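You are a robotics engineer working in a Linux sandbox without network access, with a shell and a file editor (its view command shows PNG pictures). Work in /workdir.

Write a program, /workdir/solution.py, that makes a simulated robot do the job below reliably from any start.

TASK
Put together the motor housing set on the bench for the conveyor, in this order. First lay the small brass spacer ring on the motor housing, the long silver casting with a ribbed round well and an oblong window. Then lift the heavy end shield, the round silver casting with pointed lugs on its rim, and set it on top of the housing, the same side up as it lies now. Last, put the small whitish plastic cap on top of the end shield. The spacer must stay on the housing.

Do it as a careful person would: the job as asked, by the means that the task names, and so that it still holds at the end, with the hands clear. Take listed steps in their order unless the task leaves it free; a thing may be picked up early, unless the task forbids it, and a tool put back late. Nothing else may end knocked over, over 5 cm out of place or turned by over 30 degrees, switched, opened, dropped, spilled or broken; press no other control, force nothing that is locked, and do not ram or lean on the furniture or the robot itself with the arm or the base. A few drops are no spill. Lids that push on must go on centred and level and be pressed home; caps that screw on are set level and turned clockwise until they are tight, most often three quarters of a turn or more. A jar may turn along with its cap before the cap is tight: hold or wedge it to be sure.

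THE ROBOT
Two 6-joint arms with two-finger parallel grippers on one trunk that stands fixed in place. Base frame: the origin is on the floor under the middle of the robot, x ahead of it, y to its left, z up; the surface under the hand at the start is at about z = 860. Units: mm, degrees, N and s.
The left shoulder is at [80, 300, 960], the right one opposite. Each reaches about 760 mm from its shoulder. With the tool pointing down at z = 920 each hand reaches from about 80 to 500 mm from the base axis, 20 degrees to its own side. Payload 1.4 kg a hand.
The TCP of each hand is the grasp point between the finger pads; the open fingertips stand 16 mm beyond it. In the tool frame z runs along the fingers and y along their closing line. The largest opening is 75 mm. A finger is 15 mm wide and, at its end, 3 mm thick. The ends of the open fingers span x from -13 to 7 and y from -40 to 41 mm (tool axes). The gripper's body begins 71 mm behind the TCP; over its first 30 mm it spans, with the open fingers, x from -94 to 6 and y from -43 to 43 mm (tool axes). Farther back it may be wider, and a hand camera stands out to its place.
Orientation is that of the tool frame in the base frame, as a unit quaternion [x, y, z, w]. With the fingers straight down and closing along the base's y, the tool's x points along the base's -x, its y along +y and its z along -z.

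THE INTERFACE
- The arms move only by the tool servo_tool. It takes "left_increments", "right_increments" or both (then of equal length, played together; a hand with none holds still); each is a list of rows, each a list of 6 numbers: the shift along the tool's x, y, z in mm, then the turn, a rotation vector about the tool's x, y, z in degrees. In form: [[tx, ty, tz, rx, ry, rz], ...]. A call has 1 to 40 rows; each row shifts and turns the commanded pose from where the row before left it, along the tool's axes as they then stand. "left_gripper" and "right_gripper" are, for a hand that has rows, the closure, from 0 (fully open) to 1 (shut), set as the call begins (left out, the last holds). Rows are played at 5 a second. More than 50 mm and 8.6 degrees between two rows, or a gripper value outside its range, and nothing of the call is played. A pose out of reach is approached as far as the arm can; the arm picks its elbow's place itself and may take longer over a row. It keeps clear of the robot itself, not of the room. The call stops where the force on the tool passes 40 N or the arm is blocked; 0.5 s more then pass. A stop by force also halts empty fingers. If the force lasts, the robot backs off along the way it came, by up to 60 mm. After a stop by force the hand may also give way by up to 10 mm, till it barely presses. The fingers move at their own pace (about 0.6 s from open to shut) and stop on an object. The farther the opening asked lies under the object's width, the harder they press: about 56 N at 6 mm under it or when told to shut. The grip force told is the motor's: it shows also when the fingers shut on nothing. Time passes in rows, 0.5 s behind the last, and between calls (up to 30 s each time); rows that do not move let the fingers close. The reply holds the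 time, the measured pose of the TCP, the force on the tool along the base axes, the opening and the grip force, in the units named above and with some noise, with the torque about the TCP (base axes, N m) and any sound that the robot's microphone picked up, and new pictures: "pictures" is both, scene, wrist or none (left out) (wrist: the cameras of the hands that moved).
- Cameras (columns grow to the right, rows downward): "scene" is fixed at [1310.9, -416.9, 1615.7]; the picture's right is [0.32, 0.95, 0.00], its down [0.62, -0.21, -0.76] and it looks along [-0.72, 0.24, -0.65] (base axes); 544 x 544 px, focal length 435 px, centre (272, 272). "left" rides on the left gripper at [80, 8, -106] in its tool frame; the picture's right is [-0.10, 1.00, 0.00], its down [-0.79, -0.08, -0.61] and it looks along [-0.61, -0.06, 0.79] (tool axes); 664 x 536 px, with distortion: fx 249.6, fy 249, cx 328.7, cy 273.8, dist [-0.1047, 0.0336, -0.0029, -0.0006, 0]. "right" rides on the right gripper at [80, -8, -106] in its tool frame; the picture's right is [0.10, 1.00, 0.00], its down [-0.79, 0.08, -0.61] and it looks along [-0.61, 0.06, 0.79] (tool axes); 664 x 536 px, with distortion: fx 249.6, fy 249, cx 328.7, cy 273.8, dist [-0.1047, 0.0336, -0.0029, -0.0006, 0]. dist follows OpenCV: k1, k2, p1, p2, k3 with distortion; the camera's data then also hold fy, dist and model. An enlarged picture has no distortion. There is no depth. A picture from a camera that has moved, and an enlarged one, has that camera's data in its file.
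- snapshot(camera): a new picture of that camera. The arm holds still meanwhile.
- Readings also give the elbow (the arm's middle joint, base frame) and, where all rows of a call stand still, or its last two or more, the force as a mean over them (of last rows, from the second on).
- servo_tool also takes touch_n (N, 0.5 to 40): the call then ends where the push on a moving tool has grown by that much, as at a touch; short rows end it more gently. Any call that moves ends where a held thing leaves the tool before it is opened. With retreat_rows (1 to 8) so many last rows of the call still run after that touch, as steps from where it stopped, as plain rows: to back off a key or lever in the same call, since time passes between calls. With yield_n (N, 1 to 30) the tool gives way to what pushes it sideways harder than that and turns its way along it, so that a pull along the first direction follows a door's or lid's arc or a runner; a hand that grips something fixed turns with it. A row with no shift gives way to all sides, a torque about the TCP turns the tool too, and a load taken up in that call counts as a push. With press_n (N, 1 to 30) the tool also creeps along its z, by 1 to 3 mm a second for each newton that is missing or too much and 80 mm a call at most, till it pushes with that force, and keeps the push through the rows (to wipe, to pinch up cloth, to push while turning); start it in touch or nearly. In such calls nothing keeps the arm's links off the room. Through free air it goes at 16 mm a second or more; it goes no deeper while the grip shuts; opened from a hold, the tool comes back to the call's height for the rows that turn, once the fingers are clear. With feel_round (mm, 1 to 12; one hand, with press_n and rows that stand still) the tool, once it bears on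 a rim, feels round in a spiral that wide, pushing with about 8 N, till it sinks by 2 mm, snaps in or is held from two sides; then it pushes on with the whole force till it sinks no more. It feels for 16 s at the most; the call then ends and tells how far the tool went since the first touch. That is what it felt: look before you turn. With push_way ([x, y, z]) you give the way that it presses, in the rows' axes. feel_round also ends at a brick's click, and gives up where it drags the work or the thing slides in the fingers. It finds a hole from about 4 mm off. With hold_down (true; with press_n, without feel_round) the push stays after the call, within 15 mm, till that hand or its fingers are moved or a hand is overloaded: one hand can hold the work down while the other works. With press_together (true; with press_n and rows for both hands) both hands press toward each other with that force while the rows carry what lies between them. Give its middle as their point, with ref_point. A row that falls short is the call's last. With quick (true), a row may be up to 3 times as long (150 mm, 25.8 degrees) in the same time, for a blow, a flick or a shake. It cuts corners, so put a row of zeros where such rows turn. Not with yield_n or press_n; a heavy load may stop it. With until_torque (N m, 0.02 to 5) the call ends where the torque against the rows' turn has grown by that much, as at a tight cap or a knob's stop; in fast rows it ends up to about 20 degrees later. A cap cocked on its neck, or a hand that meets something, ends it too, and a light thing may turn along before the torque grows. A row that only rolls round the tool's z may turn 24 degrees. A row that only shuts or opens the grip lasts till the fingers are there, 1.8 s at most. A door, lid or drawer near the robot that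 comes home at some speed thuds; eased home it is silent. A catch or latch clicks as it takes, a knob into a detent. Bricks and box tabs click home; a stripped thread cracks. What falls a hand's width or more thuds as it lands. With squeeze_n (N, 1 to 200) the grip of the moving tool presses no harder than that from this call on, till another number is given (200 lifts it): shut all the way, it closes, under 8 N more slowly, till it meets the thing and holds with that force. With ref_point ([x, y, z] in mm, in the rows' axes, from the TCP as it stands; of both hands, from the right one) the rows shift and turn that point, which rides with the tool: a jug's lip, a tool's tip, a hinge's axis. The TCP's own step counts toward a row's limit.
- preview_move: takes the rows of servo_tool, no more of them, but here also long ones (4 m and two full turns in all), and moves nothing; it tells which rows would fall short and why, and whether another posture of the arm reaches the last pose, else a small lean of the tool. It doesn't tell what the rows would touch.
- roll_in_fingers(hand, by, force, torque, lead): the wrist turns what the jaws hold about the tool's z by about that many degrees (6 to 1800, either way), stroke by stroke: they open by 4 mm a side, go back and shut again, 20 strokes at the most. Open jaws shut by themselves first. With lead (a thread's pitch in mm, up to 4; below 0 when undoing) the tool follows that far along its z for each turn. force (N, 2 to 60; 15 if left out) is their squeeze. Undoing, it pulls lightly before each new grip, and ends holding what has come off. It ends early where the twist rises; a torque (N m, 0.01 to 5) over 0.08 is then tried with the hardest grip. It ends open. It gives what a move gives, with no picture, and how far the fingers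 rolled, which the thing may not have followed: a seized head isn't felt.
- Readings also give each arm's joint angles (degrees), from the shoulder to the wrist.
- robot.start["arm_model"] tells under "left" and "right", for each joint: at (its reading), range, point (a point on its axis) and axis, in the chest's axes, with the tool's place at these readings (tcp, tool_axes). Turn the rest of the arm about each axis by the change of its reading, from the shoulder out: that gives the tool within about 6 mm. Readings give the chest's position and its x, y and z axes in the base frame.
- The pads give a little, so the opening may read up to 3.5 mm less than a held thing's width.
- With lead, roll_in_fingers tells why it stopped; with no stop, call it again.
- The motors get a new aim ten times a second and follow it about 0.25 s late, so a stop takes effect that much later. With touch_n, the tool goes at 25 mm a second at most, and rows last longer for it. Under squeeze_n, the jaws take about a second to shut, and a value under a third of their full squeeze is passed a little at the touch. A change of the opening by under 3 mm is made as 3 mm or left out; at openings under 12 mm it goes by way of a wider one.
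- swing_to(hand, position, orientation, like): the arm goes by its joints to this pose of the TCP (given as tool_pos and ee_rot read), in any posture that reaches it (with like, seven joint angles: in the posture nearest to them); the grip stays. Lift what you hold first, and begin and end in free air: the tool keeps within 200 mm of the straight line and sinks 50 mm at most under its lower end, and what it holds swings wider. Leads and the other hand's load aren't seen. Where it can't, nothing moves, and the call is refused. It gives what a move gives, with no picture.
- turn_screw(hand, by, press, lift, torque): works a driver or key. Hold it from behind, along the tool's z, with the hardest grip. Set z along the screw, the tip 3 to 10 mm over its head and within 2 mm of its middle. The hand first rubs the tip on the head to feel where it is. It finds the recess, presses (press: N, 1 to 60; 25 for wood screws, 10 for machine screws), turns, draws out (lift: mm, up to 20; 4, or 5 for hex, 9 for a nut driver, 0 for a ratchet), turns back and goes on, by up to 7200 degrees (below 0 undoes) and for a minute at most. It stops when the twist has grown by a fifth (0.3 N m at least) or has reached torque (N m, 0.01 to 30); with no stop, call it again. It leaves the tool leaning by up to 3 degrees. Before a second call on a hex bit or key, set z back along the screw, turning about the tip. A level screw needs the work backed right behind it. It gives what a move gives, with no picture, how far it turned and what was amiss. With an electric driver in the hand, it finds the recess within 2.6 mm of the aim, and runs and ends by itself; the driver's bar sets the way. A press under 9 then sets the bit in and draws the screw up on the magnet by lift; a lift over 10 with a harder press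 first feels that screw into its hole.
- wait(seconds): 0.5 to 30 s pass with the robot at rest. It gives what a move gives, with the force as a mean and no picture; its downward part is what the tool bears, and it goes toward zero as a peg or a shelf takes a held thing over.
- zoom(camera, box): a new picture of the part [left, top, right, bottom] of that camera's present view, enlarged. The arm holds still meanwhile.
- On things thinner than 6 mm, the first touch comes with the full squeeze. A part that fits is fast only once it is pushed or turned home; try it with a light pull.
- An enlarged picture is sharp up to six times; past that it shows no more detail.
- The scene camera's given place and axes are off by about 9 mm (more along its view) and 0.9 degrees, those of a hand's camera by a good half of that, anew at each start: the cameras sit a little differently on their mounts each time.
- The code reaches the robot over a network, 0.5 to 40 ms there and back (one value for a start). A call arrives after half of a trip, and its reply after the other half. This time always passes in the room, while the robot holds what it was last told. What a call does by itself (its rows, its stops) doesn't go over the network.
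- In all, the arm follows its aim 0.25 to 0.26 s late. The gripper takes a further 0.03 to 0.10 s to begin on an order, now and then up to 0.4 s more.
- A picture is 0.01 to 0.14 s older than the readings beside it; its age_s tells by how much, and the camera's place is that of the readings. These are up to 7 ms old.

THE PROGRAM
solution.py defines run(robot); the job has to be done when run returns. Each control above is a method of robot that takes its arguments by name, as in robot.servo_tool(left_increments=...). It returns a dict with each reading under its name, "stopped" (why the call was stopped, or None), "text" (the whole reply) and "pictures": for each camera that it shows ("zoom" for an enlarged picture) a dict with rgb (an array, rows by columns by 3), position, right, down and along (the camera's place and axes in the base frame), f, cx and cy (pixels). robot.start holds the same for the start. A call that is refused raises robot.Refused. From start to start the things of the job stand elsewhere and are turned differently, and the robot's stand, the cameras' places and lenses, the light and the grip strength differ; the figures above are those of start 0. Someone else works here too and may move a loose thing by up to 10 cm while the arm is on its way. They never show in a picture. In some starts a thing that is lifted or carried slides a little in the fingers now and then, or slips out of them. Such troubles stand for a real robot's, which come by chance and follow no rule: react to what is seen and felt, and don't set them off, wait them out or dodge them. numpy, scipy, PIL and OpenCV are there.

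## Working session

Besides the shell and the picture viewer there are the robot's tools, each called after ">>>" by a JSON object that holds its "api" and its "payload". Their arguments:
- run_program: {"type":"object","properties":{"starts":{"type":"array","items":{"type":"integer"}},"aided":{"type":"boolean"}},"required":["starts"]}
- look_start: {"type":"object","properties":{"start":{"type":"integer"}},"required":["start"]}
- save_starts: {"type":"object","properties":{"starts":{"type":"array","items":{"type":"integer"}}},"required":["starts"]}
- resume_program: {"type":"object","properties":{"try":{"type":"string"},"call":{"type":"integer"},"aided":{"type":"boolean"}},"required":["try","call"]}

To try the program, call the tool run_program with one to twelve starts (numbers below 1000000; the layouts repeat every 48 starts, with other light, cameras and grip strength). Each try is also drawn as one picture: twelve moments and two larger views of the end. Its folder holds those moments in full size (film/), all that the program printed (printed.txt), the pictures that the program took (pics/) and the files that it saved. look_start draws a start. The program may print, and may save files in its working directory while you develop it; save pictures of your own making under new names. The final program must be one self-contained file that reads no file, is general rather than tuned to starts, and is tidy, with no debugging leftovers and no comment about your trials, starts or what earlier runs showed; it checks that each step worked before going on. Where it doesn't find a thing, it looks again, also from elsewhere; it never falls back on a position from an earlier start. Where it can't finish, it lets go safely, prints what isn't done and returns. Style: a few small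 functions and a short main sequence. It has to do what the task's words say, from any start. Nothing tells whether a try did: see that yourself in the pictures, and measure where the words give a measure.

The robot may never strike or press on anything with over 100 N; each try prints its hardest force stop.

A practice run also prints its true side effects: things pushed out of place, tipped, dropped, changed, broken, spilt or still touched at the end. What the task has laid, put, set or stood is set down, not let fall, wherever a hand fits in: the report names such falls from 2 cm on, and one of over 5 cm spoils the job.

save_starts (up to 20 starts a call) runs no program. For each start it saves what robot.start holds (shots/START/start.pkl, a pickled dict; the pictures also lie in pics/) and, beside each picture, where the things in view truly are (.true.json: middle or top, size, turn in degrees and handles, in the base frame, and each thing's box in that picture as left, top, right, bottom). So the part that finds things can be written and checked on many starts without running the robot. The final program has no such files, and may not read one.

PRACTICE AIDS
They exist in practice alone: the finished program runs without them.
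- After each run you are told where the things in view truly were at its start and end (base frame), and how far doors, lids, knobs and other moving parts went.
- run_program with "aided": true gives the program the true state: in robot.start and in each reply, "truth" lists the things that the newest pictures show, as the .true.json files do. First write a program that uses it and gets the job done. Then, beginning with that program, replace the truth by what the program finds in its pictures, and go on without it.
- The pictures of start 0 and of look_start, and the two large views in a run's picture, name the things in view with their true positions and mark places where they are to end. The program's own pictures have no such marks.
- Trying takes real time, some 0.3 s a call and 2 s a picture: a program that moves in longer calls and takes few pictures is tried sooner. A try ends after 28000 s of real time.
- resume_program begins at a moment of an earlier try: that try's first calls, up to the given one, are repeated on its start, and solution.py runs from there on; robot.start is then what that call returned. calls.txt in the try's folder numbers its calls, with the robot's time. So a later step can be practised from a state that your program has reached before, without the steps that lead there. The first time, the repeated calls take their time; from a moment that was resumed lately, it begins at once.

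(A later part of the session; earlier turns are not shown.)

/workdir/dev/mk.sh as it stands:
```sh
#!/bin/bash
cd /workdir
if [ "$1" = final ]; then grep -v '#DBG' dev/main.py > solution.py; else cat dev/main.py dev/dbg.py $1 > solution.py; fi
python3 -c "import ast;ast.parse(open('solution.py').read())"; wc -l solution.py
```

```bash
cd /workdir; sed -n 1,420p dev/main.py
```

```text
"""Assemble the motor housing set: spacer on the housing, end shield on the housing, cap on the shield.

The shield weighs more than one hand may carry and lies beyond the other hand's reach, so it is
lifted one side at a time: the front onto the housing's rim, then the back, and then it is centred.
Lengths are in mm, angles in degrees, forces in N; poses are 4 x 4 matrices in the base frame.
"""
from itertools import product

import cv2
import numpy as np
from numpy.linalg import inv, norm
from scipy.spatial import ConvexHull
from scipy.spatial.transform import Rotation

BENCH = 860.0
UP = np.array([0.0, 0.0, 1.0])


class Trouble(Exception):
    """A step did not go as planned."""


# ---------------------------------------------------------------- geometry

def rot(axis, degrees):
    return cv2.Rodrigues(np.radians(degrees) * np.eye(3)["xyz".index(axis)])[0]


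def frame(R=np.eye(3), p=(0, 0, 0)):
    T = np.eye(4)
    T[:3, :3], T[:3, 3] = R, p
    return T


def spot(T):
    return T[..., :3, 3]


def moved(T, shift):
    return frame(T[:3, :3], spot(T) + shift)


def turned(T, R, pivot):
    return frame(R @ T[:3, :3], pivot + R @ (spot(T) - pivot))


def carried(T, points):
    return points @ T[:3, :3].T + spot(T)


def heading(v):
    return np.degrees(np.arctan2(v[1], v[0]))


def unit(degrees):
    a = np.radians(degrees)
    return np.stack([np.cos(a), np.sin(a), 0 * a], -1)


def wrap(degrees):
    return (degrees + 180) % 360 - 180


def flat(v):
    return v * np.array([1, 1, 0])


def first(items):
    return items[0]


def lean(T):
    return np.degrees(np.arccos(min(T[2, 2], 1)))


def between(A, B, mm, degrees=6):
    """Poses from A (left out) straight to B, in steps no longer than given."""
    turn, shift = Rotation.from_matrix(B[:3, :3] @ A[:3, :3].T).as_rotvec(), spot(B) - spot(A)
    n = int(max(norm(shift) / mm, np.degrees(norm(turn)) / degrees)) + 1
    return [frame(cv2.Rodrigues(turn * k / n)[0] @ A[:3, :3], spot(A) + shift * k / n) for k in range(1, n + 1)]


# ---------------------------------------------------------------- the parts

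def circles(rings, n):
    """Edge points and their normals (towards the brighter side) for rings of x, y, z, radius, polarity."""
    out = unit((np.arange(n) + 0.5) * 360 / n)
    return np.hstack([[out * radius + [x, y, z], out * polarity] for x, y, z, radius, polarity in rings])


def lines(corners, facing):
    """Edge points and normals along a chain of corners, for a camera that looks along `facing`."""
    edges = []
    for a, b in zip(corners, corners[1:]):
        points, normal = np.linspace(a, b, 17)[1::2], np.cross(facing, np.subtract(b, a))
        edges.append([points, np.tile(normal / norm(normal), (len(points), 1))])
    return np.hstack(edges)


def holes(places, z):
    return circles([(x, y, z, radius, polarity) for x, y in places for radius, polarity in ((3.7, 1), (11, -1))], 8)


def rim(radius, knobs):
    """Outline points of a round casting with bosses."""
    return np.vstack([radius * unit(np.arange(0, 360, 5))] + [12 * unit(np.arange(0, 360, 30)) + [x, y, 0] for x, y in knobs])


class Part:
    """A part's looks and shape. Its frame lies in the middle of its hub's top, `height` over its foot."""

    def __init__(self, name, height, rings, marks=None, outline=None, top=0, layer="grey", squeeze=None, hold=None):
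        self.name, self.height, self.marks, self.outline = name, height, marks, outline
        self.layer, self.squeeze, self.hold = layer, squeeze, hold
        self.edges = circles([(0, 0, *ring) for ring in rings], 32)
        self.hub = self.edges[:, :64]
        if outline is not None:
            self.faces = ConvexHull(np.vstack([outline + UP * top, outline - UP * height])).equations

    def distance(self, pose, points):
        """How far the points stay outside the part's convex hull."""
        return (carried(inv(pose), points) @ self.faces[:, :3].T + self.faces[:, 3]).max(-1)


LUGS = [(41.7, 157.6), (122.6, 86.1), (133.7, -93.4), (-20.6, -148.9), (-133.3, -94.2), (-130, 74.6)]
BOSSES = [(-63.9, 119.6), (23.5, 133.5), (101.1, 91.1), (135.7, 9.9), (112.7, -75), (42, -128.7), (-46.6, -127.7),
          (-158.2, -103.8), (-148.6, 82.2), (-217.5, 76.8), (-222.9, -99.4)]
WINDOW = [(-115, 87, 17), (-213, 77, 17), (-221, -102, 17), (-90, -112, 17)]
SPACER = Part("spacer", 12, [(0, 11, 1), (0, 18.3, -1)], layer="brass", squeeze=30, hold=1)
CAP = Part("cap", 20, [(0, 17.4, 1), (0, 19, -1)], squeeze=12, hold=7)
SHIELD = Part("end shield", 48, [(-0.4, 19.7, 1), (-0.5, 30.3, -1), (-3, 112.4, 1), (-2, 118.3, -1)],
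              holes(LUGS, 0.7), rim(142, LUGS))
HOUSING = Part("housing", 59, [(-6, 36.7, 1), (-6.3, 45.1, -1), (-0.5, 17.3, 1), (-0.8, 26.6, -1), (9.1, 107, 1), (6.3, 125.9, -1)],
               np.hstack([holes(BOSSES, 19.3), lines(WINDOW, -UP)]), rim(147, BOSSES), top=19)
RIM = BENCH + 78                      # height of the housing's rim
GAPS = [0, 56, 112, 182, 238, 293]    # directions of the gaps between the shield's lugs
WEIGHT, HEEL, GRIP = 19.6, 148, 122   # of the shield; radii at which it tips and at which it is pinched


# ---------------------------------------------------------------- seeing

class View:
    """A picture with its camera's geometry."""

    def __init__(self, picture, correction):
        left, _, right = np.linalg.svd(np.array([picture["right"], picture["down"], picture["along"]], float))
        self.axes, self.place = left @ right, picture["position"] + correction
        self.focal = np.array([picture["f"], picture.get("fy", picture["f"])])
        self.centre, self.dist = np.array([picture["cx"], picture["cy"]]) - 0.5, picture.get("dist")
        self.size = np.array(picture["rgb"].shape[1::-1])
        rgb = cv2.GaussianBlur(picture["rgb"].astype(np.float32), (0, 0), 0.8)
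        red, green, blue = cv2.split(rgb / np.median(rgb / (rgb.mean(2, keepdims=True) + 1), axis=(0, 1)))
        self.layers = {"grey": np.log((red + green + blue) / 3 + 10), "brass": np.log(np.maximum(red + green - blue, 0) + 10),
                       "yellow": (red - blue) / (red + blue + 20)}

    def project(self, points):
        x, y, z = np.moveaxis(((points - self.place) @ self.axes.T).astype(np.float32), -1, 0)
        z = np.maximum(z, np.hypot(x, y) / 2.5 + 1)
        x, y = x / z, y / z
        if self.dist is not None:
            k1, k2, p1, p2, k3 = self.dist
            r2 = x * x + y * y
            k = 1 + r2 * (k1 + r2 * (k2 + r2 * k3))
            x, y = x * k + 2 * p1 * x * y + p2 * (r2 + 2 * x * x), y * k + p1 * (r2 + 2 * y * y) + 2 * p2 * x * y
        return (np.stack([x, y], -1) * self.focal + self.centre).astype(np.float32)

    def sample(self, points, layer):
        return cv2.remap(self.layers[layer], self.project(points), None, cv2.INTER_LINEAR, borderValue=np.nan)

    def box(self, centre, radius):
        """The part of the picture that shows so much around a point."""
        pixels = self.project(centre + radius * np.vstack([unit(np.arange(0, 360, 30)), UP / 2, -UP / 2]))
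        half = self.size / 2 * np.clip((np.ptp(pixels, axis=0) / self.size).max(), 1 / 6, 1)
        middle = np.clip((pixels.min(0) + pixels.max(0)) / 2, half, self.size - half)
        return [int(v) for v in (*(middle - half), *(middle + half))]

    def at_height(self, pose, z):
        """The pose slid along the line of sight to a known height."""
        sight = spot(pose) - self.place
        return moved(pose, sight * (z - pose[2, 3]) / sight[2])


def agreement(view, model, poses, width, layer="grey"):
    """How well the picture's edges follow the model's at each of the poses: 1 at best."""
    scores = []
    for batch in np.array_split(poses, len(poses) // 2000 + 1):
        dark, bright = (view.sample((model[0] + side * width * model[1]) @ batch[:, :3, :3].swapaxes(1, 2) + spot(batch)[:, None], layer)
                        for side in (-1, 1))
        scores.append(np.nan_to_num(np.tanh(4 * (bright - dark))).mean(1))
    return np.concatenate(scores)


def varied(pose, changes):
    """The pose after each of the changes: a shift and a rotation vector."""
    poses = np.tile(pose, (len(changes), 1, 1))
    poses[:, :3, :3] = Rotation.from_rotvec(changes[:, 3:], degrees=True).as_matrix() @ pose[:3, :3]
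    poses[:, :3, 3] += changes[:, :3]
    return poses


def refine(view, model, pose, spread, widths, layer="grey"):
    """Cross-entropy fit; spread is the doubt in place, in distance, in tilt and in turn. Gives score and pose."""
    place, distance, tilt, turn = spread
    sight = (spot(pose) - view.place) / norm(spot(pose) - view.place)
    mean, doubt = np.zeros(6), np.diag(np.square([place, place, place, tilt, tilt, turn], dtype=float))
    doubt[:3, :3] += np.outer(sight, sight) * distance ** 2
    random = np.random.default_rng(0)
    for width in np.geomspace(*widths, 14):
        tries = random.multivariate_normal(mean, doubt, 400)
        best = tries[np.argsort(-agreement(view, model, varied(pose, tries), width, layer))[:50]]
        mean, doubt = best.mean(0), 0.3 * doubt + np.cov(best.T)
    fitted = varied(pose, mean[None])
    return agreement(view, model, fitted, widths[1], layer)[0], fitted[0]


def peaks(view, model, poses, width, count, layer="grey"):
    """The best few of the poses that differ clearly from each other."""
    scores, ends = agreement(view, model, poses, width, layer), spot(poses) + 50 * poses[:, :3, 0]
    for _ in range(count):
        best = scores.argmax()
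        scores[norm(ends - ends[best], axis=1) < 8] = -1
        yield poses[best]


def locate(view, part, guess, radius):
    """The part's pose within the radius of the guess, or None."""
    small, pixel = part.marks is None, norm(spot(guess) - view.place) / view.focal[0]
    step = 1.5 if small else 3
    grid = np.mgrid[-radius:radius:step, -radius:radius:step].reshape(2, -1).T @ guess[:3, :2].T
    grid = varied(guess, np.pad(grid, ((0, 0), (0, 3))))
    starts = [*peaks(view, part.hub, grid, 0.7 * step, 5, part.layer), *([] if small else peaks(view, part.edges, grid, 0.7 * step, 2))]
    spread, widths = (step, norm(spot(guess) - view.place) / 20, 3, 0), (step, max(pixel, 0.6 if small else 1))
    fits = [refine(view, part.edges, start, spread, widths, part.layer) for start in starts]
    fits = [fit for fit in fits if part is not SPACER or is_brass(view, fit[1])]
    score, pose = max(fits, key=first, default=(0, guess))
    if not small:
        turns = varied(pose, np.outer(np.arange(360), np.r_[0, 0, 0, pose[:3, 2]]))
        model = np.hstack([part.edges, part.marks])
        score, pose = max((refine(view, model, start, (1.5, 5, 1, 1), (2.5, widths[1])) for start in peaks(view, part.marks, turns, 2.5, 3)), key=first)
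    hub = agreement(view, part.hub, pose[None], widths[1], part.layer)[0]
    dbg_locate(view, part, guess, pose, score, hub, fits)  #DBG
    return pose if score > 0.5 or hub > 0.5 and score > 0.35 else None


def is_brass(view, pose):
    return np.nan_to_num(view.sample(carried(pose, 15 * unit(np.arange(0, 360, 20)))[None], "yellow")).mean() > 0.1


def is_bare(view, point):
    """Whether the picture shows no edge around this point of the bench."""
    patch = view.sample(point + np.moveaxis(np.mgrid[-48:49:4, -48:49:4, 0:1][..., 0], 0, -1), "grey")
    return bool(np.abs(np.gradient(patch)).max() < 0.06)


# ---------------------------------------------------------------- the arms

SHOULDER = {"left": np.array([60.0, 300, 960]), "right": np.array([60.0, -300, 960])}
OUTSET, UPPER, FORE, BEND, WRIST, PALM = 20, 264, 252.3, 13.76, 73.8, np.array([44, 0, 166.6])
LOW, HIGH = np.array([-148, -88, 14, -88, -88, -118]), np.array([148, 118, 175, 88, 88, 118])
GIVE = np.array([0.716, 0.716, 0.716, 5.73, 5.73, 5.73])   # joint deflection per N m
STICK = np.array([0.2, 0.62, 0.4, 0.35, 0.3, 0.25])        # joint lag from friction, and its growth per N of load
STICK_PER_N = np.array([0.005, 0.028, 0.01, 0.005, 0.005, 0])
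DOWN = np.diag([-1.0, 1.0, -1.0])
TIP = np.array([7.0, 0, 16])                               # lowest corner of the fingers, in the tool frame
FINGER = np.array([(6, 7.95, -15), (6, 5.4, -1), (6, 2.85, 13.2), (6, 0.15, 14), (-4.8, 0.15, 14), (-27, 0.5, -6)])
FINGERTIPS, BODY = (np.vstack([points, np.multiply(points, [1, -1, 1])]) for points in (
    [(7, 35, 16), (6, 39, -15), (-27, 33, -6)],
    [(6, 55, -71), (-94, 45, -71), (6, 50, -110), (89, 18, -100), (50, 12, -125), (-10, 35, -166), (-10, 35, -240)]))


def forward(side, q):
    azimuth, shoulder, elbow, pitch, yaw, roll = q
    links = np.radians([shoulder, shoulder + elbow - BEND, shoulder + elbow + pitch])
    wrist = np.array([np.sin(links), 0 * links, np.cos(links)]) @ [UPPER, FORE, WRIST] + [OUTSET, 0, 0]
    R = rot("y", shoulder + elbow + pitch - 180) @ rot("x", yaw) @ DOWN @ rot("z", roll)
    return frame(rot("z", azimuth), SHOULDER[side]) @ frame(R, wrist + R @ PALM)


def joints(side, T):
    p = spot(T) - T[:3, :3] @ PALM - SHOULDER[side]
    R = rot("z", -heading(p)) @ T[:3, :3]
    yaw, slope = np.degrees(np.arcsin(np.clip(R[1, 2], -1, 1))), np.arctan2(R[0, 2], R[2, 2]) % (2 * np.pi)
    x, z = np.hypot(p[0], p[1]) - OUTSET - WRIST * np.sin(slope), p[2] - WRIST * np.cos(slope)
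    bend = np.arccos(np.clip((x * x + z * z - UPPER ** 2 - FORE ** 2) / (2 * UPPER * FORE), -1, 0.99))
    shoulder = np.degrees(np.arctan2(x, z) - np.arctan2(FORE * np.sin(bend), UPPER + FORE * np.cos(bend)))
    elbow, slope = np.degrees(bend) + BEND, np.degrees(slope)
    rest = (rot("y", slope - 180) @ rot("x", yaw) @ DOWN).T @ R
    return np.array([heading(p), shoulder, elbow, slope - shoulder - elbow, yaw, heading(rest[:, 0])])


def strain(side, poses):
    """A cost that grows as the poses come near the joints' ends; infinite where they are out of reach."""
    angles = np.array([joints(side, T) for T in poses])
    spare = min((angles - LOW - [5, 5, 15, 8, 8, 8]).min(), (HIGH - 8 - angles).min())
    return np.inf if spare < 0 else max(0, 25 - spare)


def levers(side, q):
    """Torque in each joint per N on the fingertips."""
    def pad(angles):
        return carried(forward(side, angles), np.array([14, 0, 8]))
    return np.array([pad(q + 0.01 * joint) - pad(q) for joint in np.eye(6)]) / np.radians(0.01) / 1000


def tool_at(tip, azimuth, tilt):
    """The tool pose with the fingers' lowest corner at a point, leaning forward by the tilt."""
    R = rot("z", azimuth) @ rot("y", -tilt) @ DOWN
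    return frame(R, tip - R @ TIP)


def backed(T, height):
    """The tool pose so much higher on its slanting way in."""
    return moved(T, height * (UP + 0.7 * np.cross(UP, T[:3, 1])))


class Hand:
    """One arm. Its soft joints are led by their sag, their friction and the expected load."""

    def __init__(self, robot, side):
        self.robot, self.side = robot, side
        self.read(robot.start)
        self.command = self.pose
        self.sag, self.way, self.force, self.mount = np.zeros(6), np.zeros(6), np.zeros(3), None

    def read(self, reply):
        self.reply = reply  #DBG
        self.pose = frame(Rotation.from_quat(reply[self.side + "_ee_rot"]).as_matrix(), reply[self.side + "_tool_pos"])
        self.width = reply[self.side + "_grip_width"]

    def bearing(self, point):
        return heading(point - SHOULDER[self.side])

    def play(self, commands, **options):
        rows = []
        for command in commands:
            for T in between(self.command, command, 48, 8.4):
                step, self.command = inv(self.command) @ T, T
                rows.append(spot(step).tolist() + Rotation.from_matrix(step[:3, :3]).as_rotvec(degrees=True).tolist())
        for i in range(0, len(rows), 40):
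            reply = self.robot.servo_tool(**{self.side + "_increments": rows[i:i + 40]}, **options)
            self.read(reply)
            if reply["stopped"] or any("reach" in key for key in reply):
                self.command, self.force = self.pose, np.zeros(3)
                return False
        return True

    def follow(self, path, force=(0, 0, 0), learn=0.0):
        """Go through the poses while the push changes evenly to the given force; False if stopped."""
        q, commands = joints(self.side, self.pose), []
        for T, push in zip(path, np.linspace(self.force, force, len(path) + 1)[1:]):
            last, q, self.force = q, joints(self.side, T), push
            self.way = np.clip(self.way + (q - last) / 0.15, -1, 1)
            lead = self.sag + self.way * (STICK + STICK_PER_N * norm(push)) + GIVE * (levers(self.side, q) @ push)
            commands.append(forward(self.side, q + lead))
        done = self.play(commands)
        if done:
            self.sag = np.clip(self.sag + learn * (q - joints(self.side, self.pose)), -3, 3)
        dbg_move(self, path[-1])  #DBG
        return done

    def go(self, goal, mm=20, learn=0.0):
        return self.follow(between(self.pose, goal, mm), learn=learn)

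    def hover(self, goal):
        """Go straight to a pose in free air and trim what is left."""
        done = self.go(goal, learn=0.6)
        for _ in range(3):
            if done and norm(spot(self.pose) - spot(goal)) > 2:
                done = self.go(goal, learn=0.5)
        if not done:
            raise Trouble("the arm was stopped on its way")

    def fly(self, goal):
        """Go to a far pose by the joints, drawn in and raised while the arm swings round."""
        start, end = joints(self.side, self.pose), joints(self.side, goal)
        stations = [start, end]
        if abs(end[0] - start[0]) > 25:
            stations[1:1] = [[q[0], -5, 95, 55, 0, 0] for q in (start, end)]
        angles = [np.linspace(a, b, int(np.abs(np.subtract(b, a)).max() / 5) + 2)[1:] for a, b in zip(stations, stations[1:])]
        return self.follow([forward(self.side, q) for q in np.vstack(angles)], learn=0.6)

    def grip(self, width, squeeze=200):
        self.play([self.command] * 8, squeeze_n=squeeze, **{self.side + "_gripper": 1 - width / 75})
        dbg_move(self, self.pose, 'grip')  #DBG

    def holds(self):
        return 25 < self.width < 66

    def relax(self):
        """Give up the push and sink with any load until something else bears it."""
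        for _ in range(5):
            before = self.pose
            self.follow([before] * 8)
            if norm(spot(self.pose) - spot(before)) < 4:
                break

    def picture(self, box=None):
        self.read(self.robot.wait(seconds=0.5))
        shot = self.robot.zoom(camera=self.side, box=box) if box else self.robot.snapshot(camera=self.side)
        mount = np.zeros(3) if self.mount is None else self.mount
        return View(shot["pictures"]["zoom" if box else self.side], self.pose[:3, :3] @ mount)

    def calibrate(self):
        """Find how far the camera sits from its given place, by the open fingers' outline."""
        fingers = np.hstack([lines(FINGER * [1, side, 1] + [0, side * self.width / 2, 0], side * np.array([-0.55, 0, 0.83])) for side in (1, -1)])
        score, seen = refine(self.picture([210, 170, 450, 364]), fingers, self.pose, (7, 0, 0, 0), (2.5, 0.4))
        if score > 0.55:
            self.mount = spot(inv(seen) @ self.pose)
        log('mount', self.side, self.mount, score)  #DBG

    def see(self, part, guess, radius):
        if self.mount is None and self.width > 70:
            self.calibrate()
        view = self.picture()
        if part.marks is None:
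            view = self.picture(view.box(spot(guess), radius + 40))
        return locate(view, part, guess, radius)

    def overlook(self, point):
        """Take a high pose from which the camera looks down on the point."""
```

```bash
cd /workdir; sed -n 420,900p dev/main.py
```

```text
        """Take a high pose from which the camera looks down on the point."""
        azimuth, reach = self.bearing(point), norm(flat(point - SHOULDER[self.side]))
        self.fly(tool_at(flat(SHOULDER[self.side]) + unit(azimuth) * np.clip(reach - 180, 230, 420) + UP * 1090, azimuth, 28))


# ---------------------------------------------------------------- the bench

class Cell:
    """The robot's hands and cameras, and where the parts were last seen."""

    def __init__(self, robot):
        self.robot, self.hands = robot, [Hand(robot, "left"), Hand(robot, "right")]
        self.correction, self.known, self.footing = np.zeros(3), {}, []
        self.scene = View(robot.start["pictures"]["scene"], self.correction)

    def park(self):
        """Draw both arms back to where they hide least of the bench from the scene camera."""
        sights = np.linspace(self.scene.place, [[450, -450, 900], [700, 0, 900], [450, 0, 900], [450, 450, 900]], 40).reshape(-1, 1, 3)
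        for hand in self.hands:
            outward = 1 if hand.side == "left" else -1
            rests = [tool_at(SHOULDER[hand.side] + 240 * unit(outward * azimuth) + UP * height, outward * azimuth, 40)
                     for azimuth in (0, 40, 80) for height in (240, 120)]
            rest = max(rests, key=lambda T: min(220, norm(sights - carried(T, np.array([[0, 0, 0], -PALM, -1.6 * PALM])), axis=2).min()))
            if norm(spot(hand.pose) - spot(rest)) > 25:
                if hand.pose[2, 3] < 1040:
                    hand.go(backed(hand.pose, min(120, 1060 - hand.pose[2, 3])))
                hand.fly(rest)

    def let_go(self):
        """Lower whatever a hand bears until it rests, open the fingers and back off."""
        for hand in self.hands:
            if hand.width < 70:
                hand.relax()
                hand.grip(75)
                hand.go(backed(hand.pose, 45), 8)

    def see(self, part, guess, radius):
        """Look for the part with the scene camera."""
        box = self.scene.box(spot(guess) - self.correction, radius + (40 if part.marks is None else 190))
        self.view = View(self.robot.zoom(camera="scene", box=box)["pictures"]["zoom"], self.correction)
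        return locate(self.view, part, guess, radius)

    def find(self, part, guesses=()):
        """Look at the guesses, then all over the bench, then from the hands."""
        radius, likely = (130, [500, 270]) if part.marks is None else (200, [550, 0 if part is HOUSING else -400])
        tiles = sorted(product(np.arange(270 + radius, 800, 2 * radius - 10), likely[1] + (2 * radius - 10) * np.arange(-3, 4)),
                       key=lambda tile: norm(np.subtract(tile, likely)))
        looks = [(guess, 45) for guess in guesses] + [(frame(p=[x, y, BENCH + part.height]), radius) for x, y in tiles if abs(y) < 700]
        self.park()
        for guess, radius in looks:
            pose = self.see(part, guess, radius)
            if pose is not None and abs(pose[2, 3] - self.rest_height(part, pose)) < 50:
                self.known[part] = self.view.at_height(pose, self.rest_height(part, pose))
                return self.known[part]
        for guess, radius in looks:
            hand = self.nearest(spot(guess))
            hand.overlook(spot(guess))
            pose = hand.see(part, guess, radius)
            self.park()
            if pose is not None and abs(pose[2, 3] - self.rest_height(part, pose)) < 50:
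                self.known[part] = moved(pose, UP * (self.rest_height(part, pose) - pose[2, 3]))
                return self.known[part]
        raise Trouble(f"the {part.name} was not found")

    def rest_height(self, part, pose):
        """The height that the part's frame must have, by what it stands on."""
        if part is SHIELD and lean(pose) > 9:
            return BENCH + HEEL * np.sin(np.radians(lean(pose))) + SHIELD.height * pose[2, 2]
        if part is SHIELD:
            return (RIM if pose[2, 3] > RIM + 10 else BENCH) + SHIELD.height
        base = None if part is HOUSING else self.base_under(spot(pose))
        return (BENCH if base is None else self.known[base][2, 3]) + part.height

    def base_under(self, point):
        return next((base for base in (SHIELD, HOUSING) if norm(flat(point - spot(self.known[base]))) < 140), None)

    def nearest(self, point):
        return min(self.hands, key=lambda hand: norm(point - SHOULDER[hand.side]))

    def survey(self):
        """Find the castings, and tie the scene camera to the arms by a hand's look at the housing."""
        housing = self.find(HOUSING)
        hand = self.nearest(spot(housing))
        hand.overlook(spot(housing))
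        near = hand.see(HOUSING, housing, 100)
        self.park()
        far = self.see(HOUSING, housing, 100)
        if near is not None and far is not None:
            self.known[HOUSING] = frame(far[:3, :3], flat(spot(near)) + UP * housing[2, 3])
            self.correction = spot(self.known[HOUSING]) - spot(far)
        log('correction', self.correction)  #DBG
        self.footing += [*carried(self.known[HOUSING], 0.8 * HOUSING.outline), spot(self.find(SHIELD))]

    def crowding(self, poses, touched=None):
        """A cost that grows as the hand comes near the bench or a casting; the fingers may enter the touched one."""
        body, fingers = (np.vstack([carried(T, points) for T in poses]) for points in (BODY, FINGERTIPS))
        room = body[:, 2].min() - BENCH
        for base in (HOUSING, SHIELD):
            points = body if base is touched else np.vstack([body, fingers])
            room = min(room, base.distance(self.known[base], points).min())
        return max(0, 25 - room) + 8 * max(0, 3 - room)


def close_in(hand, part, pose, goal_for):
    """Bring the hand just over a goal that depends on the part's pose, looking on the way. Gives the goal."""
    for height, radius in ((85, 36), (40, 15)):
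        hand.hover(backed(goal_for(pose), height))
        pose = hand.see(part, pose, radius)
        if pose is None:
            raise Trouble(f"the {part.name} is not where it was")
    hand.hover(backed(goal_for(pose), 28))
    return goal_for(pose)


# ---------------------------------------------------------------- the small parts

def holding(part, foot, azimuth, tilt):
    """The tool pose that holds the part while it stands on the point."""
    return tool_at(foot + UP * part.hold - 3 * unit(azimuth), azimuth, tilt)


def ways_in(cell, hand, part, foot):
    """For each tilt, the cost and azimuth of the best way in to the part standing on the point."""
    touched = cell.base_under(foot)

    def way(tilt, turn):
        azimuth = hand.bearing(foot) + turn
        poses = [backed(holding(part, foot, azimuth, tilt), height) for height in (0, 30, 60, 95)]
        cost = strain(hand.side, poses) + abs(turn) / 6 + tilt / 5
        return cost + cell.crowding(poses, touched) if cost < np.inf else cost, azimuth
    return {tilt: min(way(tilt, turn) for turn in range(-60, 61, 15)) for tilt in range(24, 57, 4)}


def plan_carry(cell, part, start, end):
    """Cost, hand, tilt and the two azimuths of the best way to bring the part from one point to another."""
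    plans = []
    for hand in cell.hands:
        picks, places = (ways_in(cell, hand, part, foot) for foot in (start, end))
        plans += [(picks[tilt][0] + places[tilt][0], hand, tilt, picks[tilt][1], places[tilt][1]) for tilt in picks]
    return min(plans, key=first)


def stopover(cell, part, start, end):
    """Cost and place of the best bare spot on the bench at which one hand can pass the part to the other."""
    bench = ConvexHull(np.array(cell.footing)[:, :2]).equations
    grid = np.array(list(product(range(300, 701, 30), range(-240, 301, 30), [BENCH])))
    room = HOUSING.distance(cell.known[HOUSING], grid)
    grid = grid[((grid[:, :2] @ bench[:, :2].T + bench[:, 2]).max(1) < 10) & (room > 45) & (room < 160)]
    grid = grid[np.max([norm(flat(grid - shoulder), axis=1) for shoulder in SHOULDER.values()], axis=0) < 690]
    if not len(grid):
        return np.inf, None
    hand = cell.nearest(start)
    hand.overlook(grid.mean(0))
    view = hand.picture()
    cell.park()
    return min(((plan_carry(cell, part, start, place)[0] + plan_carry(cell, part, place, end)[0], place)
                for place in grid if is_bare(view, place)), key=first, default=(np.inf, None))


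def carry(cell, hand, goal):
    """Bring what the hand holds to a pose in free air, by a low way clear of the castings."""
    start = hand.pose
    vias = [moved(start, flat(start[:3, :3] @ [back, side, 0]) + UP * (height - start[2, 3]))
            for back, side, height in product((0, 60, 120, 180), (0, -40, 40), (start[2, 3] + 20, RIM + 50, RIM + 100))]
    via = min(vias, key=lambda T: strain(hand.side, [T]) + norm(spot(T) - spot(start)) / 20
              + 3 * cell.crowding(between(start, T, 30)[1:] + between(T, goal, 30)))
    if not (hand.go(via, learn=0.3) and hand.go(goal, learn=0.6) and hand.holds()):
        raise Trouble("the part did not stay in the hand")


def pick(cell, hand, part, azimuth, tilt):
    """Take the part up. Gives the tool pose in which it was gripped."""
    def grasp_for(pose):
        return holding(part, spot(pose) - UP * part.height, azimuth, tilt)
    hand.fly(backed(grasp_for(cell.known[part]), 150))
    grasp = close_in(hand, part, cell.known[part], grasp_for)
    hand.grip(62)
    hand.go(grasp, 6)
    hand.grip(0, part.squeeze)
    hand.go(backed(grasp, 30), 8)
    if not hand.holds():
        raise Trouble(f"the fingers missed the {part.name}")
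    return grasp


def set_down(hand, goal, doubt):
    hand.go(backed(goal, 6), 6)
    hand.go(moved(goal, -UP * doubt), 3)
    hand.relax()
    hand.grip(62)
    hand.go(backed(hand.pose, 45), 8)
    hand.grip(75)


def bring(cell, part, base):
    """Take the part to the base's hub, or as far as a spot from which the other hand can. Gives where it should be."""
    start, end = spot(cell.known[part]) - UP * part.height, spot(cell.known[base])
    plan = plan_carry(cell, part, start, end)
    if plan[0] > 110:
        cost, place = stopover(cell, part, start, end)
        log('stopover', cost, place, 'direct', plan[0])  #DBG
        if cost < plan[0]:
            base, end, plan = None, place, plan_carry(cell, part, start, place)
    cost, hand, tilt, pick_azimuth, azimuth = plan
    log('PLAN', part.name, cost, hand.side, tilt, pick_azimuth - hand.bearing(start), azimuth - hand.bearing(end), start, end)  #DBG
    if cost == np.inf:
        raise Trouble(f"the {part.name} cannot be brought to its place")
    grasp = pick(cell, hand, part, pick_azimuth, tilt)
    try:
        if base is None:
            goal = holding(part, end + UP * (carried(grasp, TIP)[2] - part.hold - start[2]), azimuth, tilt)
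            carry(cell, hand, backed(goal, 30))
        else:
            carry(cell, hand, backed(holding(part, end, azimuth, tilt), 85))
            goal = close_in(hand, base, cell.known[base], lambda pose: holding(part, spot(pose), azimuth, tilt))
    except Trouble:
        if hand.holds():
            carry(cell, hand, backed(grasp, 30))
            set_down(hand, grasp, 3)
        raise
    set_down(hand, goal, 12 if base is None else 5)
    return frame(p=end + UP * part.height)


def put(cell, part, base):
    """Stand the part on the base's hub, and see that it is there."""
    guesses = []
    for _ in range(7):
        hub = spot(cell.find(base, [cell.known[base]]))
        pose = cell.find(part, guesses)
        log('OFF', part.name, spot(pose) - hub)  #DBG
        tru(cell.robot, 'spacer', 'cap', 'shield', 'housing')  #DBG
        if norm(flat(spot(pose) - hub)) < 12:
            return
        if cell.base_under(spot(pose)) is None:
            cell.footing.append(spot(pose))
        try:
            guesses = [bring(cell, part, base), pose]
        except Trouble as trouble:
            print(f"Trying again: {trouble}.")
            cell.let_go()
            guesses = [pose]
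    raise Trouble(f"the {part.name} would not stay on the {base.name}")


# ---------------------------------------------------------------- the shield

def through(poses):
    return [T for a, b in zip(poses, poses[1:]) for T in between(a, b, 18, 4)]


def front_lift(shield, housing, way):
    """Tip the shield up on its heel, aim it at the housing and draw its front over the rim."""
    heel = flat(spot(shield)) + UP * BENCH - HEEL * unit(way)
    for off in sorted(range(-24, 25, 3), key=abs):
        aim = heading(spot(housing) - heel) + off
        edge = (carried(housing, HOUSING.outline) - heel) @ rot("z", aim)
        ahead, aside, _ = min(edge[abs(edge[:, 1]) < 150], key=first, default=(0, np.inf, 0))
        if abs(aside) < 35:
            raised = turned(shield, rot("z", way) @ rot("y", -23) @ rot("z", -way), heel)
            aimed = turned(raised, rot("z", aim - way), heel)
            path = through([shield, raised, aimed, moved(aimed, unit(aim) * (ahead - 220))])
            return path, [WEIGHT * HEEL / (HEEL + GRIP)] * len(path), len(path), abs(wrap(aim - way)) / 2 + abs(off) / 2
    return None


def back_lift(shield, housing):
    """Raise the leaning shield's back until it is level, and bring it in over the well."""
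    way = heading(-shield[:3, 2])
    uphill, underside = rot("z", way) @ rot("y", -lean(shield))[:, 0], spot(shield) - SHIELD.height * shield[:3, 2]
    edge = underside + uphill * (RIM - underside[2]) / uphill[2]
    level = turned(shield, rot("z", way) @ rot("y", lean(shield)) @ rot("z", -way), edge)
    borne = moved(level, unit(way) * ((edge - spot(level)) @ unit(way) + 45))
    needed = through([shield, level, borne])
    path = needed + through([borne, moved(borne, flat(spot(housing) - spot(borne)))])
    overhangs = np.maximum((edge - spot(np.array(path))) @ unit(way), 0)
    return path, WEIGHT * overhangs / (overhangs + GRIP), len(needed), 0


def slide(shield, housing, way):
    """Move the shield on the rim towards the middle of the well."""
    shift = flat(spot(housing) - spot(shield))
    askew = 90 - abs(90 - abs(wrap(heading(shift) - way)))
    path = through([shield, moved(shield, shift)])
    return (path, [0] * len(path), 1, askew) if askew < 45 else None


def next_stage(shield, housing, gap):
    """What can be done with the shield pinched at the gap: its poses, the hand's share of its weight at each,
    how many of the poses have to be reached, and a cost."""
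    way = heading(shield[:3, :3] @ unit(gap))
    if lean(shield) > 9:
        return back_lift(shield, housing) if abs(wrap(way - heading(shield[:3, 2]))) < 30 else None
    if shield[2, 3] > RIM:
        return slide(shield, housing, way)
    return front_lift(shield, housing, way) if abs(wrap(way - heading(spot(housing) - spot(shield)))) < 60 else None


def plan_shield(cell):
    """The best hand, pinch (in the shield's frame), shield poses and shares of its weight for the next stage."""
    shield, plans = cell.known[SHIELD], []
    for gap in GAPS:
        stage = next_stage(shield, cell.known[HOUSING], gap)
        for hand, side, tilt in product(cell.hands, (-90, 90), range(24, 53, 4)) if stage else ():
            path, shares, needed, cost = stage
            pinch = tool_at(GRIP * unit(gap) - 15 * UP, gap + side, tilt)
            way_in = [backed(shield @ pinch, height) for height in (0, 45, 90)]
            strains = np.maximum.accumulate([strain(hand.side, way_in)] + [strain(hand.side, [T @ pinch]) for T in path])
            count = np.isfinite(strains[1:]).sum()
            if count >= needed:
                cost += strains[count] + tilt / 2 + 8 * (len(path) - count) + cell.crowding(way_in, SHIELD)
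                plans.append((cost, hand, pinch, path[:count], shares[:count], (gap, side, tilt, count, len(path))))
    if not plans:
        raise Trouble("the end shield is out of reach")
    log('PLAN shield', [(round(p[0]), p[1].side, p[-1]) for p in sorted(plans, key=first)[:3]])  #DBG
    return min(plans, key=first)[1:5]


def haul(hand, path, shares):
    """Lead the hand through the poses with its share of the weight, pushing as hard as the drag turns out to need."""
    push = np.zeros(3)
    hand.follow([hand.pose] * 8, UP * shares[0])
    for goal, share in zip(path, shares):
        for _ in range(10):
            if not hand.follow([goal] * 3, push + UP * share) or not hand.holds():
                raise Trouble("the end shield did not follow the hand")
            miss = spot(goal) - spot(hand.pose)
            push = flat(push + 0.1 * miss) + UP * np.clip(push[2] + 0.08 * miss[2], -share / 4, share / 4)
            push *= 15 / max(15, norm(push))
            if norm(flat(miss)) < (3 if goal is path[-1] else 15):
                break
        if norm(flat(miss)) > 25:
            raise Trouble("the end shield is stuck")


def move_shield(cell):
    """Pinch the shield's rim and bring it one stage further. Gives where it should then be."""
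    hand, pinch, path, shares = plan_shield(cell)
    shield = cell.known[SHIELD]
    hand.fly(backed(shield @ pinch, 150))
    hand.go(close_in(hand, SHIELD, shield, lambda pose: pose @ pinch), 6)
    hand.grip(0)
    dbg_scene(cell, spot(hand.pose), 110)  #DBG
    if not hand.holds():
        raise Trouble("the fingers missed the end shield's rim")
    grasp = inv(shield) @ frame(hand.pose[:3, :3], spot(shield @ pinch))
    offset = spot(hand.pose) - spot(shield @ pinch)
    haul(hand, [moved(T @ grasp, offset) for T in path], shares)
    tru(cell.robot, 'spacer', 'shield', 'housing')  #DBG
    hand.relax()
    reached = moved(hand.pose, -offset) @ inv(grasp)
    cell.let_go()
    return reached


def mount_shield(cell):
    """Bring the shield onto the housing, and see that it lies level over the well."""
    guesses = [cell.known[SHIELD]]
    for _ in range(9):
        shield = cell.find(SHIELD, guesses)
        if shield[2, 3] < RIM and lean(shield) < 9:
            cell.find(HOUSING, [cell.known[HOUSING]])
        log('OFF shield', spot(shield) - spot(cell.known[HOUSING]), lean(shield))  #DBG
        tru(cell.robot, 'spacer', 'cap', 'shield', 'housing')  #DBG
        if shield[2, 3] > RIM and lean(shield) < 9 and norm(flat(spot(shield) - spot(cell.known[HOUSING]))) < 10:
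            return
        try:
            guesses = [move_shield(cell), shield]
        except Trouble as trouble:
            print(f"Trying again: {trouble}.")
            cell.let_go()
            guesses = [shield]
    raise Trouble("the end shield could not be centred on the housing")


def run(robot):
    cell = Cell(robot)
    steps = {"finding the castings": cell.survey,
             "the spacer on the housing": lambda: put(cell, SPACER, HOUSING),
             "the end shield on the housing": lambda: mount_shield(cell),
             "the cap on the end shield": lambda: put(cell, CAP, SHIELD)}
    try:
        for name in list(steps):
            steps[name]()
            del steps[name]
        print("Done.")
    except (Trouble, robot.Refused) as trouble:
        print(f"Not done: {', '.join(steps)} ({trouble}).")
        cell.let_go()
    cell.park()
```

```bash
cd /workdir; dev/mk.sh; cat dev/reach.py | head -30; python3 dev/reach.py | head -60
```

```text
828 solution.py
exec(open('dev/lib0.py').read())
import json
d=pickle.load(open('shots/11/start.pkl','rb'))
for side in('left','right'):
    T=frame(Rot.from_quat(d[side+'_ee_rot']).as_matrix(),d[side+'_tool_pos']);q=ik(side,T);print(q.round(1),d[side+'_joint angles'],gap(fk(side,q),T))
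for z in (872,905,985,1005,1060):
    print(z,[(t,max([r for r in range(200,800,2) if ik('left',pose('left',[60+r,300,z],t)) is not None] or [0])) for t in (0,10,20,30,35,40,45,50,60)])
L=[]
for s in range(48):
    t={a['name'].split()[-1]:a for a in json.load(open(f'shots/{s}/pics/000_scene.true.json'))['things']}
    h=t['housing'];w=np.array(h['centre'][:2])+43*np.array([np.cos(np.radians(h['yaw'])),np.sin(np.radians(h['yaw']))])
    D=lambda p:'%3d/%3d'%tuple(np.linalg.norm(np.array(p[:2])-AXIS[k]) for k in('left','right'))
    print(s,'spacer',D(t['spacer']['centre']),'cap',D(t['cap']['centre']),'shield',D(t['shield']['centre']),'well',D(w),w.round().astype(int),'y',int(h['yaw']),'cap-well %d sp-well %d sh-well %d'%tuple(np.linalg.norm(t[k]['centre'][:2]-w) for k in('cap','spacer','shield')))
[38.8 27.7 91.2 60.4  0.3 38.7] [-38.8, 27.7, 0.0, 91.2, 60.4, 90.4, -38.7] (np.float64(2.3437142008433856e-13), np.float64(3.254255627685299e-14))
[ 0.2 26.8 93.3 60.1 -0.3 -0.1] [0.2, 26.8, 0.0, 93.3, 60.1, 90.3, -0.1] (np.float64(3.595093471822542e-13), np.float64(2.1513788857401294e-14))
872 [(0, 466), (10, 510), (20, 552), (30, 598), (35, 620), (40, 640), (45, 662), (50, 682), (60, 716)]
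905 [(0, 450), (10, 498), (20, 542), (30, 586), (35, 610), (40, 632), (45, 654), (50, 674), (60, 712)]
985 [(0, 376), (10, 448), (20, 502), (30, 550), (35, 574), (40, 598), (45, 622), (50, 646), (60, 688)]
1005 [(0, 344), (10, 428), (20, 490), (30, 538), (35, 562), (40, 588), (45, 612), (50, 636), (60, 680)]
1060 [(0, 0), (10, 334), (20, 436), (30, 498), (35, 524), (40, 550), (45, 578), (50, 604), (60, 652)]
0 spacer 381/641 cap 606/845 shield 901/536 well 617/597 [588 -20] y 0 cap-well 319 sp-well 287 sh-well 418
1 spacer 402/696 cap 572/876 shield 763/443 well 612/686 [632  80] y 0 cap-well 288 sp-well 255 sh-well 422
2 spacer 477/683 cap 587/811 shield 939/528 well 672/575 [ 600 -100] y 0 cap-well 364 sp-well 307 sh-well 406
3 spacer 491/622 cap 649/813 shield 850/459 well 651/588 [600 -65] y 0 cap-well 283 sp-well 204 sh-well 375
4 spacer 425/548 cap 549/785 shield 880/455 well 626/532 [550 -91] y 0 cap-well 358 sp-well 222 sh-well 388
5 spacer 336/578 cap 572/718 shield 954/514 well 648/497 [ 532 -144] y 1 cap-well 312 sp-well 363 sh-well 395
6 spacer 495/576 cap 678/769 shield 959/570 well 663/528 [ 562 -134] y -4 cap-well 285 sp-well 215 sh-well 363
7 spacer 455/557 cap 561/737 shield 940/547 well 739/610 [ 651 -145] y 5 cap-well 337 sp-well 298 sh-well 351
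8 spacer 293/546 cap 421/708 shield 803/458 well 574/622 [576  49] y 175 cap-well 241 sp-well 281 sh-well 416
9 spacer 402/464 cap 603/650 shield 932/504 well 668/489 [ 533 -173] y -178 cap-well 234 sp-well 271 sh-well 340
10 spacer 557/867 cap 605/838 shield 790/493 well 610/666 [621  59] y 177 cap-well 226 sp-well 308 sh-well 383
11 spacer 367/732 cap 620/932 shield 847/531 well 599/721 [636 134] y -1 cap-well 271 sp-well 290 sh-well 499
12 spacer 427/639 cap 549/813 shield 891/511 well 658/584 [600 -77] y 0 cap-well 377 sp-well 293 sh-well 371
13 spacer 478/764 cap 556/813 shield 792/455 well 548/629 [562  80] y 0 cap-well 220 sp-well 217 sh-well 432
14 spacer 484/818 cap 550/791 shield 713/416 well 644/712 [665  77] y -180 cap-well 199 sp-well 312 sh-well 403
15 spacer 424/576 cap 540/708 shield 897/428 well 681/527 [ 567 -156] y -176 cap-well 330 sp-well 307 sh-well 388
16 spacer 424/587 cap 637/734 shield 904/513 well 607/484 [ 507 -112] y 8 cap-well 275 sp-well 255 sh-well 352
17 spacer 378/715 cap 601/941 shield 739/447 well 626/745 [665 136] y 177 cap-well 301 sp-well 284 sh-well 453
18 spacer 496/836 cap 594/837 shield 817/491 well 609/647 [611  39] y 173 cap-well 255 sp-well 344 sh-well 400
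19 spacer 368/853 cap 573/1001 shield 643/446 well 629/831 [688 246] y 8 cap-well 337 sp-well 400 sh-well 468
20 spacer 448/814 cap 543/755 shield 865/513 well 644/669 [644  27] y -178 cap-well 207 sp-well 385 sh-well 439
21 spacer 519/681 cap 576/800 shield 925/577 well 632/604 [600 -29] y 0 cap-well 288 sp-well 194 sh-well 407
22 spacer 457/633 cap 593/650 shield 972/590 well 693/564 [ 600 -135] y 0 cap-well 194 sp-well 312 sh-well 363
23 spacer 298/639 cap 538/829 shield 688/400 well 610/715 [642 117] y -177 cap-well 218 sp-well 321 sh-well 419
24 spacer 337/794 cap 576/963 shield 676/438 well 646/747 [680 118] y -176 cap-well 386 sp-well 439 sh-well 388
25 spacer 538/635 cap 526/693 shield 952/554 well 632/515 [ 540 -112] y -176 cap-well 283 sp-well 206 sh-well 388
26 spacer 465/760 cap 664/821 shield 893/564 well 621/558 [565 -62] y -5 cap-well 297 sp-well 365 sh-well 342
27 spacer 498/738 cap 593/816 shield 876/484 well 698/636 [653 -70] y -175 cap-well 332 sp-well 331 sh-well 396
28 spacer 381/692 cap 614/874 shield 764/461 well 525/604 [535  75] y -3 cap-well 283 sp-well 223 sh-well 385
29 spacer 436/416 cap 605/706 shield 919/502 well 749/630 [ 669 -138] y -1 cap-well 251 sp-well 330 sh-well 384
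30 spacer 448/806 cap 573/878 shield 734/385 well 614/702 [640  97] y 2 cap-well 272 sp-well 309 sh-well 464
31 spacer 414/571 cap 600/809 shield 931/537 well 662/561 [ 586 -103] y -175 cap-well 356 sp-well 275 sh-well 379
32 spacer 455/640 cap 516/732 shield 886/462 well 561/480 [482 -70] y 0 cap-well 308 sp-well 239 sh-well 406
33 spacer 402/680 cap 691/870 shield 904/611 well 630/645 [623  16] y 14 cap-well 250 sp-well 285 sh-well 389
34 spacer 399/678 cap 548/782 shield 817/465 well 622/602 [594 -20] y 0 cap-well 279 sp-well 304 sh-well 363
35 spacer 454/470 cap 657/727 shield 989/569 well 749/579 [ 629 -188] y -3 cap-well 273 sp-well 295 sh-well 360
36 spacer 385/792 cap 703/936 shield 780/567 well 639/725 [667  98] y -180 cap-well 240 sp-well 382 sh-well 339
37 spacer 428/498 cap 676/787 shield 970/560 well 731/550 [ 600 -193] y 0 cap-well 347 sp-well 311 sh-well 331
38 spacer 366/667 cap 649/903 shield 808/537 well 587/620 [584  33] y -5 cap-well 321 sp-well 276 sh-well 338
39 spacer 438/610 cap 657/860 shield 945/611 well 676/602 [620 -79] y -1 cap-well 349 sp-well 273 sh-well 356
40 spacer 355/695 cap 561/814 shield 824/495 well 622/658 [625  39] y 178 cap-well 251 sp-well 333 sh-well 406
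41 spacer 416/685 cap 579/779 shield 875/504 well 567/546 [529 -20] y 0 cap-well 268 sp-well 272 sh-well 406
42 spacer 405/750 cap 700/931 shield 768/503 well 635/738 [669 118] y -178 cap-well 216 sp-well 296 sh-well 413
43 spacer 439/658 cap 507/783 shield 855/513 well 552/530 [511 -20] y 0 cap-well 322 sp-well 222 sh-well 374
44 spacer 585/684 cap 601/786 shield 887/457 well 717/589 [ 627 -139] y -4 cap-well 355 sp-well 244 sh-well 373
45 spacer 445/727 cap 606/860 shield 828/492 well 527/560 [513  31] y 178 cap-well 319 sp-well 244 sh-well 402
46 spacer 458/747 cap 638/799 shield 814/441 well 610/589 [579 -21] y -177 cap-well 240 sp-well 318 sh-well 379
47 spacer 332/642 cap 555/789 shield 885/481 well 535/474 [464 -51] y 177 cap-well 347 sp-well 311 sh-well 412
```

>>> {"api": "run_program", "payload": {"starts": [13,21], "aided": true}}

```text
start 13: the program ran to its end; ended at 350 s after 266 calls; force stops 0; side effects: none; picture: runs/025_start13/film.png
truly, at the start (base frame, mm): twelve millimetre brass spacer middle [538.0, 296.0, 866.0], turned 79.0 degrees; motor housing middle [519.0, 80.0, 899.0], turned 0.0 degrees; end shield middle [513.0, -350.0, 884.0], turned -144.0 degrees; blanking cap middle [616.0, 294.0, 870.0], turned -120.0 degrees; kitchen scale middle [740.0, 650.0, 869.0], turned -90.0 degrees
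truly, at the end (base frame, mm): twelve millimetre brass spacer middle [554.0, 81.0, 923.0], turned 55.0 degrees; motor housing middle [519.0, 80.0, 899.0], turned 0.0 degrees; end shield middle [541.0, -181.0, 928.0], turned -149.0 degrees; blanking cap middle [616.0, 294.0, 870.0], turned -120.0 degrees
truly, parts that move: kitchen scale tare button slides from 0 (shut) to 2 (open) mm: -0 at the start, -0 to -0 on the way, -0 at the end; gauge plunger slides from 0 (shut) to 35 (open) mm: -0 at the start, -0 to -0 on the way, -0 at the end
Trying again: the end shield did not follow the hand.
Trying again: the fingers missed the end shield's rim.
Trying again: the fingers missed the end shield's rim.
Trying again: the fingers missed the end shield's rim.
Trying again: the fingers missed the end shield's rim.
Trying again: the fingers missed the end shield's rim.
Trying again: the fingers missed the end shield's rim.
Trying again: the fingers missed the end shield's rim.
Trying again: the fingers missed the end shield's rim.
Not done: the end shield on the housing, the cap on the end shield (the end shield could not be centred on the housing).

start 21: the program ran to its end; ended at 388 s after 304 calls; force stops 0; side effects: none; picture: runs/025_start21/film.png
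truly, at the start (base frame, mm): twelve millimetre brass spacer middle [561.0, 162.0, 866.0], turned -6.0 degrees; motor housing middle [557.0, -29.0, 899.0], turned 0.0 degrees; end shield middle [621.0, -436.0, 884.0], turned 71.0 degrees; blanking cap middle [635.0, 257.0, 870.0], turned -98.0 degrees; kitchen scale tare button middle [654.0, 545.0, 879.0], slid to -0.0 (shut 0.0, open 2.0); ball bearing middle [828.0, 319.0, 872.0], turned -90.0 degrees; ball bearing middle [828.0, 224.0, 872.0], turned -70.0 degrees
truly, at the end (base frame, mm): twelve millimetre brass spacer middle [596.0, -30.0, 923.0], turned 9.0 degrees; motor housing middle [557.0, -29.0, 899.0], turned 0.0 degrees; end shield middle [590.0, -451.0, 884.0], turned 75.0 degrees; blanking cap middle [635.0, 257.0, 870.0], turned -98.0 degrees
truly, parts that move: kitchen scale tare button slides from 0 (shut) to 2 (open) mm: -0 at the start, -0 to -0 on the way, -0 at the end; gauge plunger slides from 0 (shut) to 35 (open) mm: -0 at the start, -0 to -0 on the way, -0 at the end; emergency stop slides from 0 (shut) to 8 (open) mm: 0 at the start, 0 to 0 on the way, 0 at the end
Trying again: the end shield did not follow the hand.
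Trying again: the end shield did not follow the hand.
Trying again: the end shield did not follow the hand.
Trying again: the end shield did not follow the hand.
Trying again: the end shield did not follow the hand.
Trying again: the end shield did not follow the hand.
Trying again: the end shield did not follow the hand.
Trying again: the end shield did not follow the hand.
Trying again: the end shield did not follow the hand.
Not done: the end shield on the housing, the cap on the end shield (the end shield could not be centred on the housing).
```

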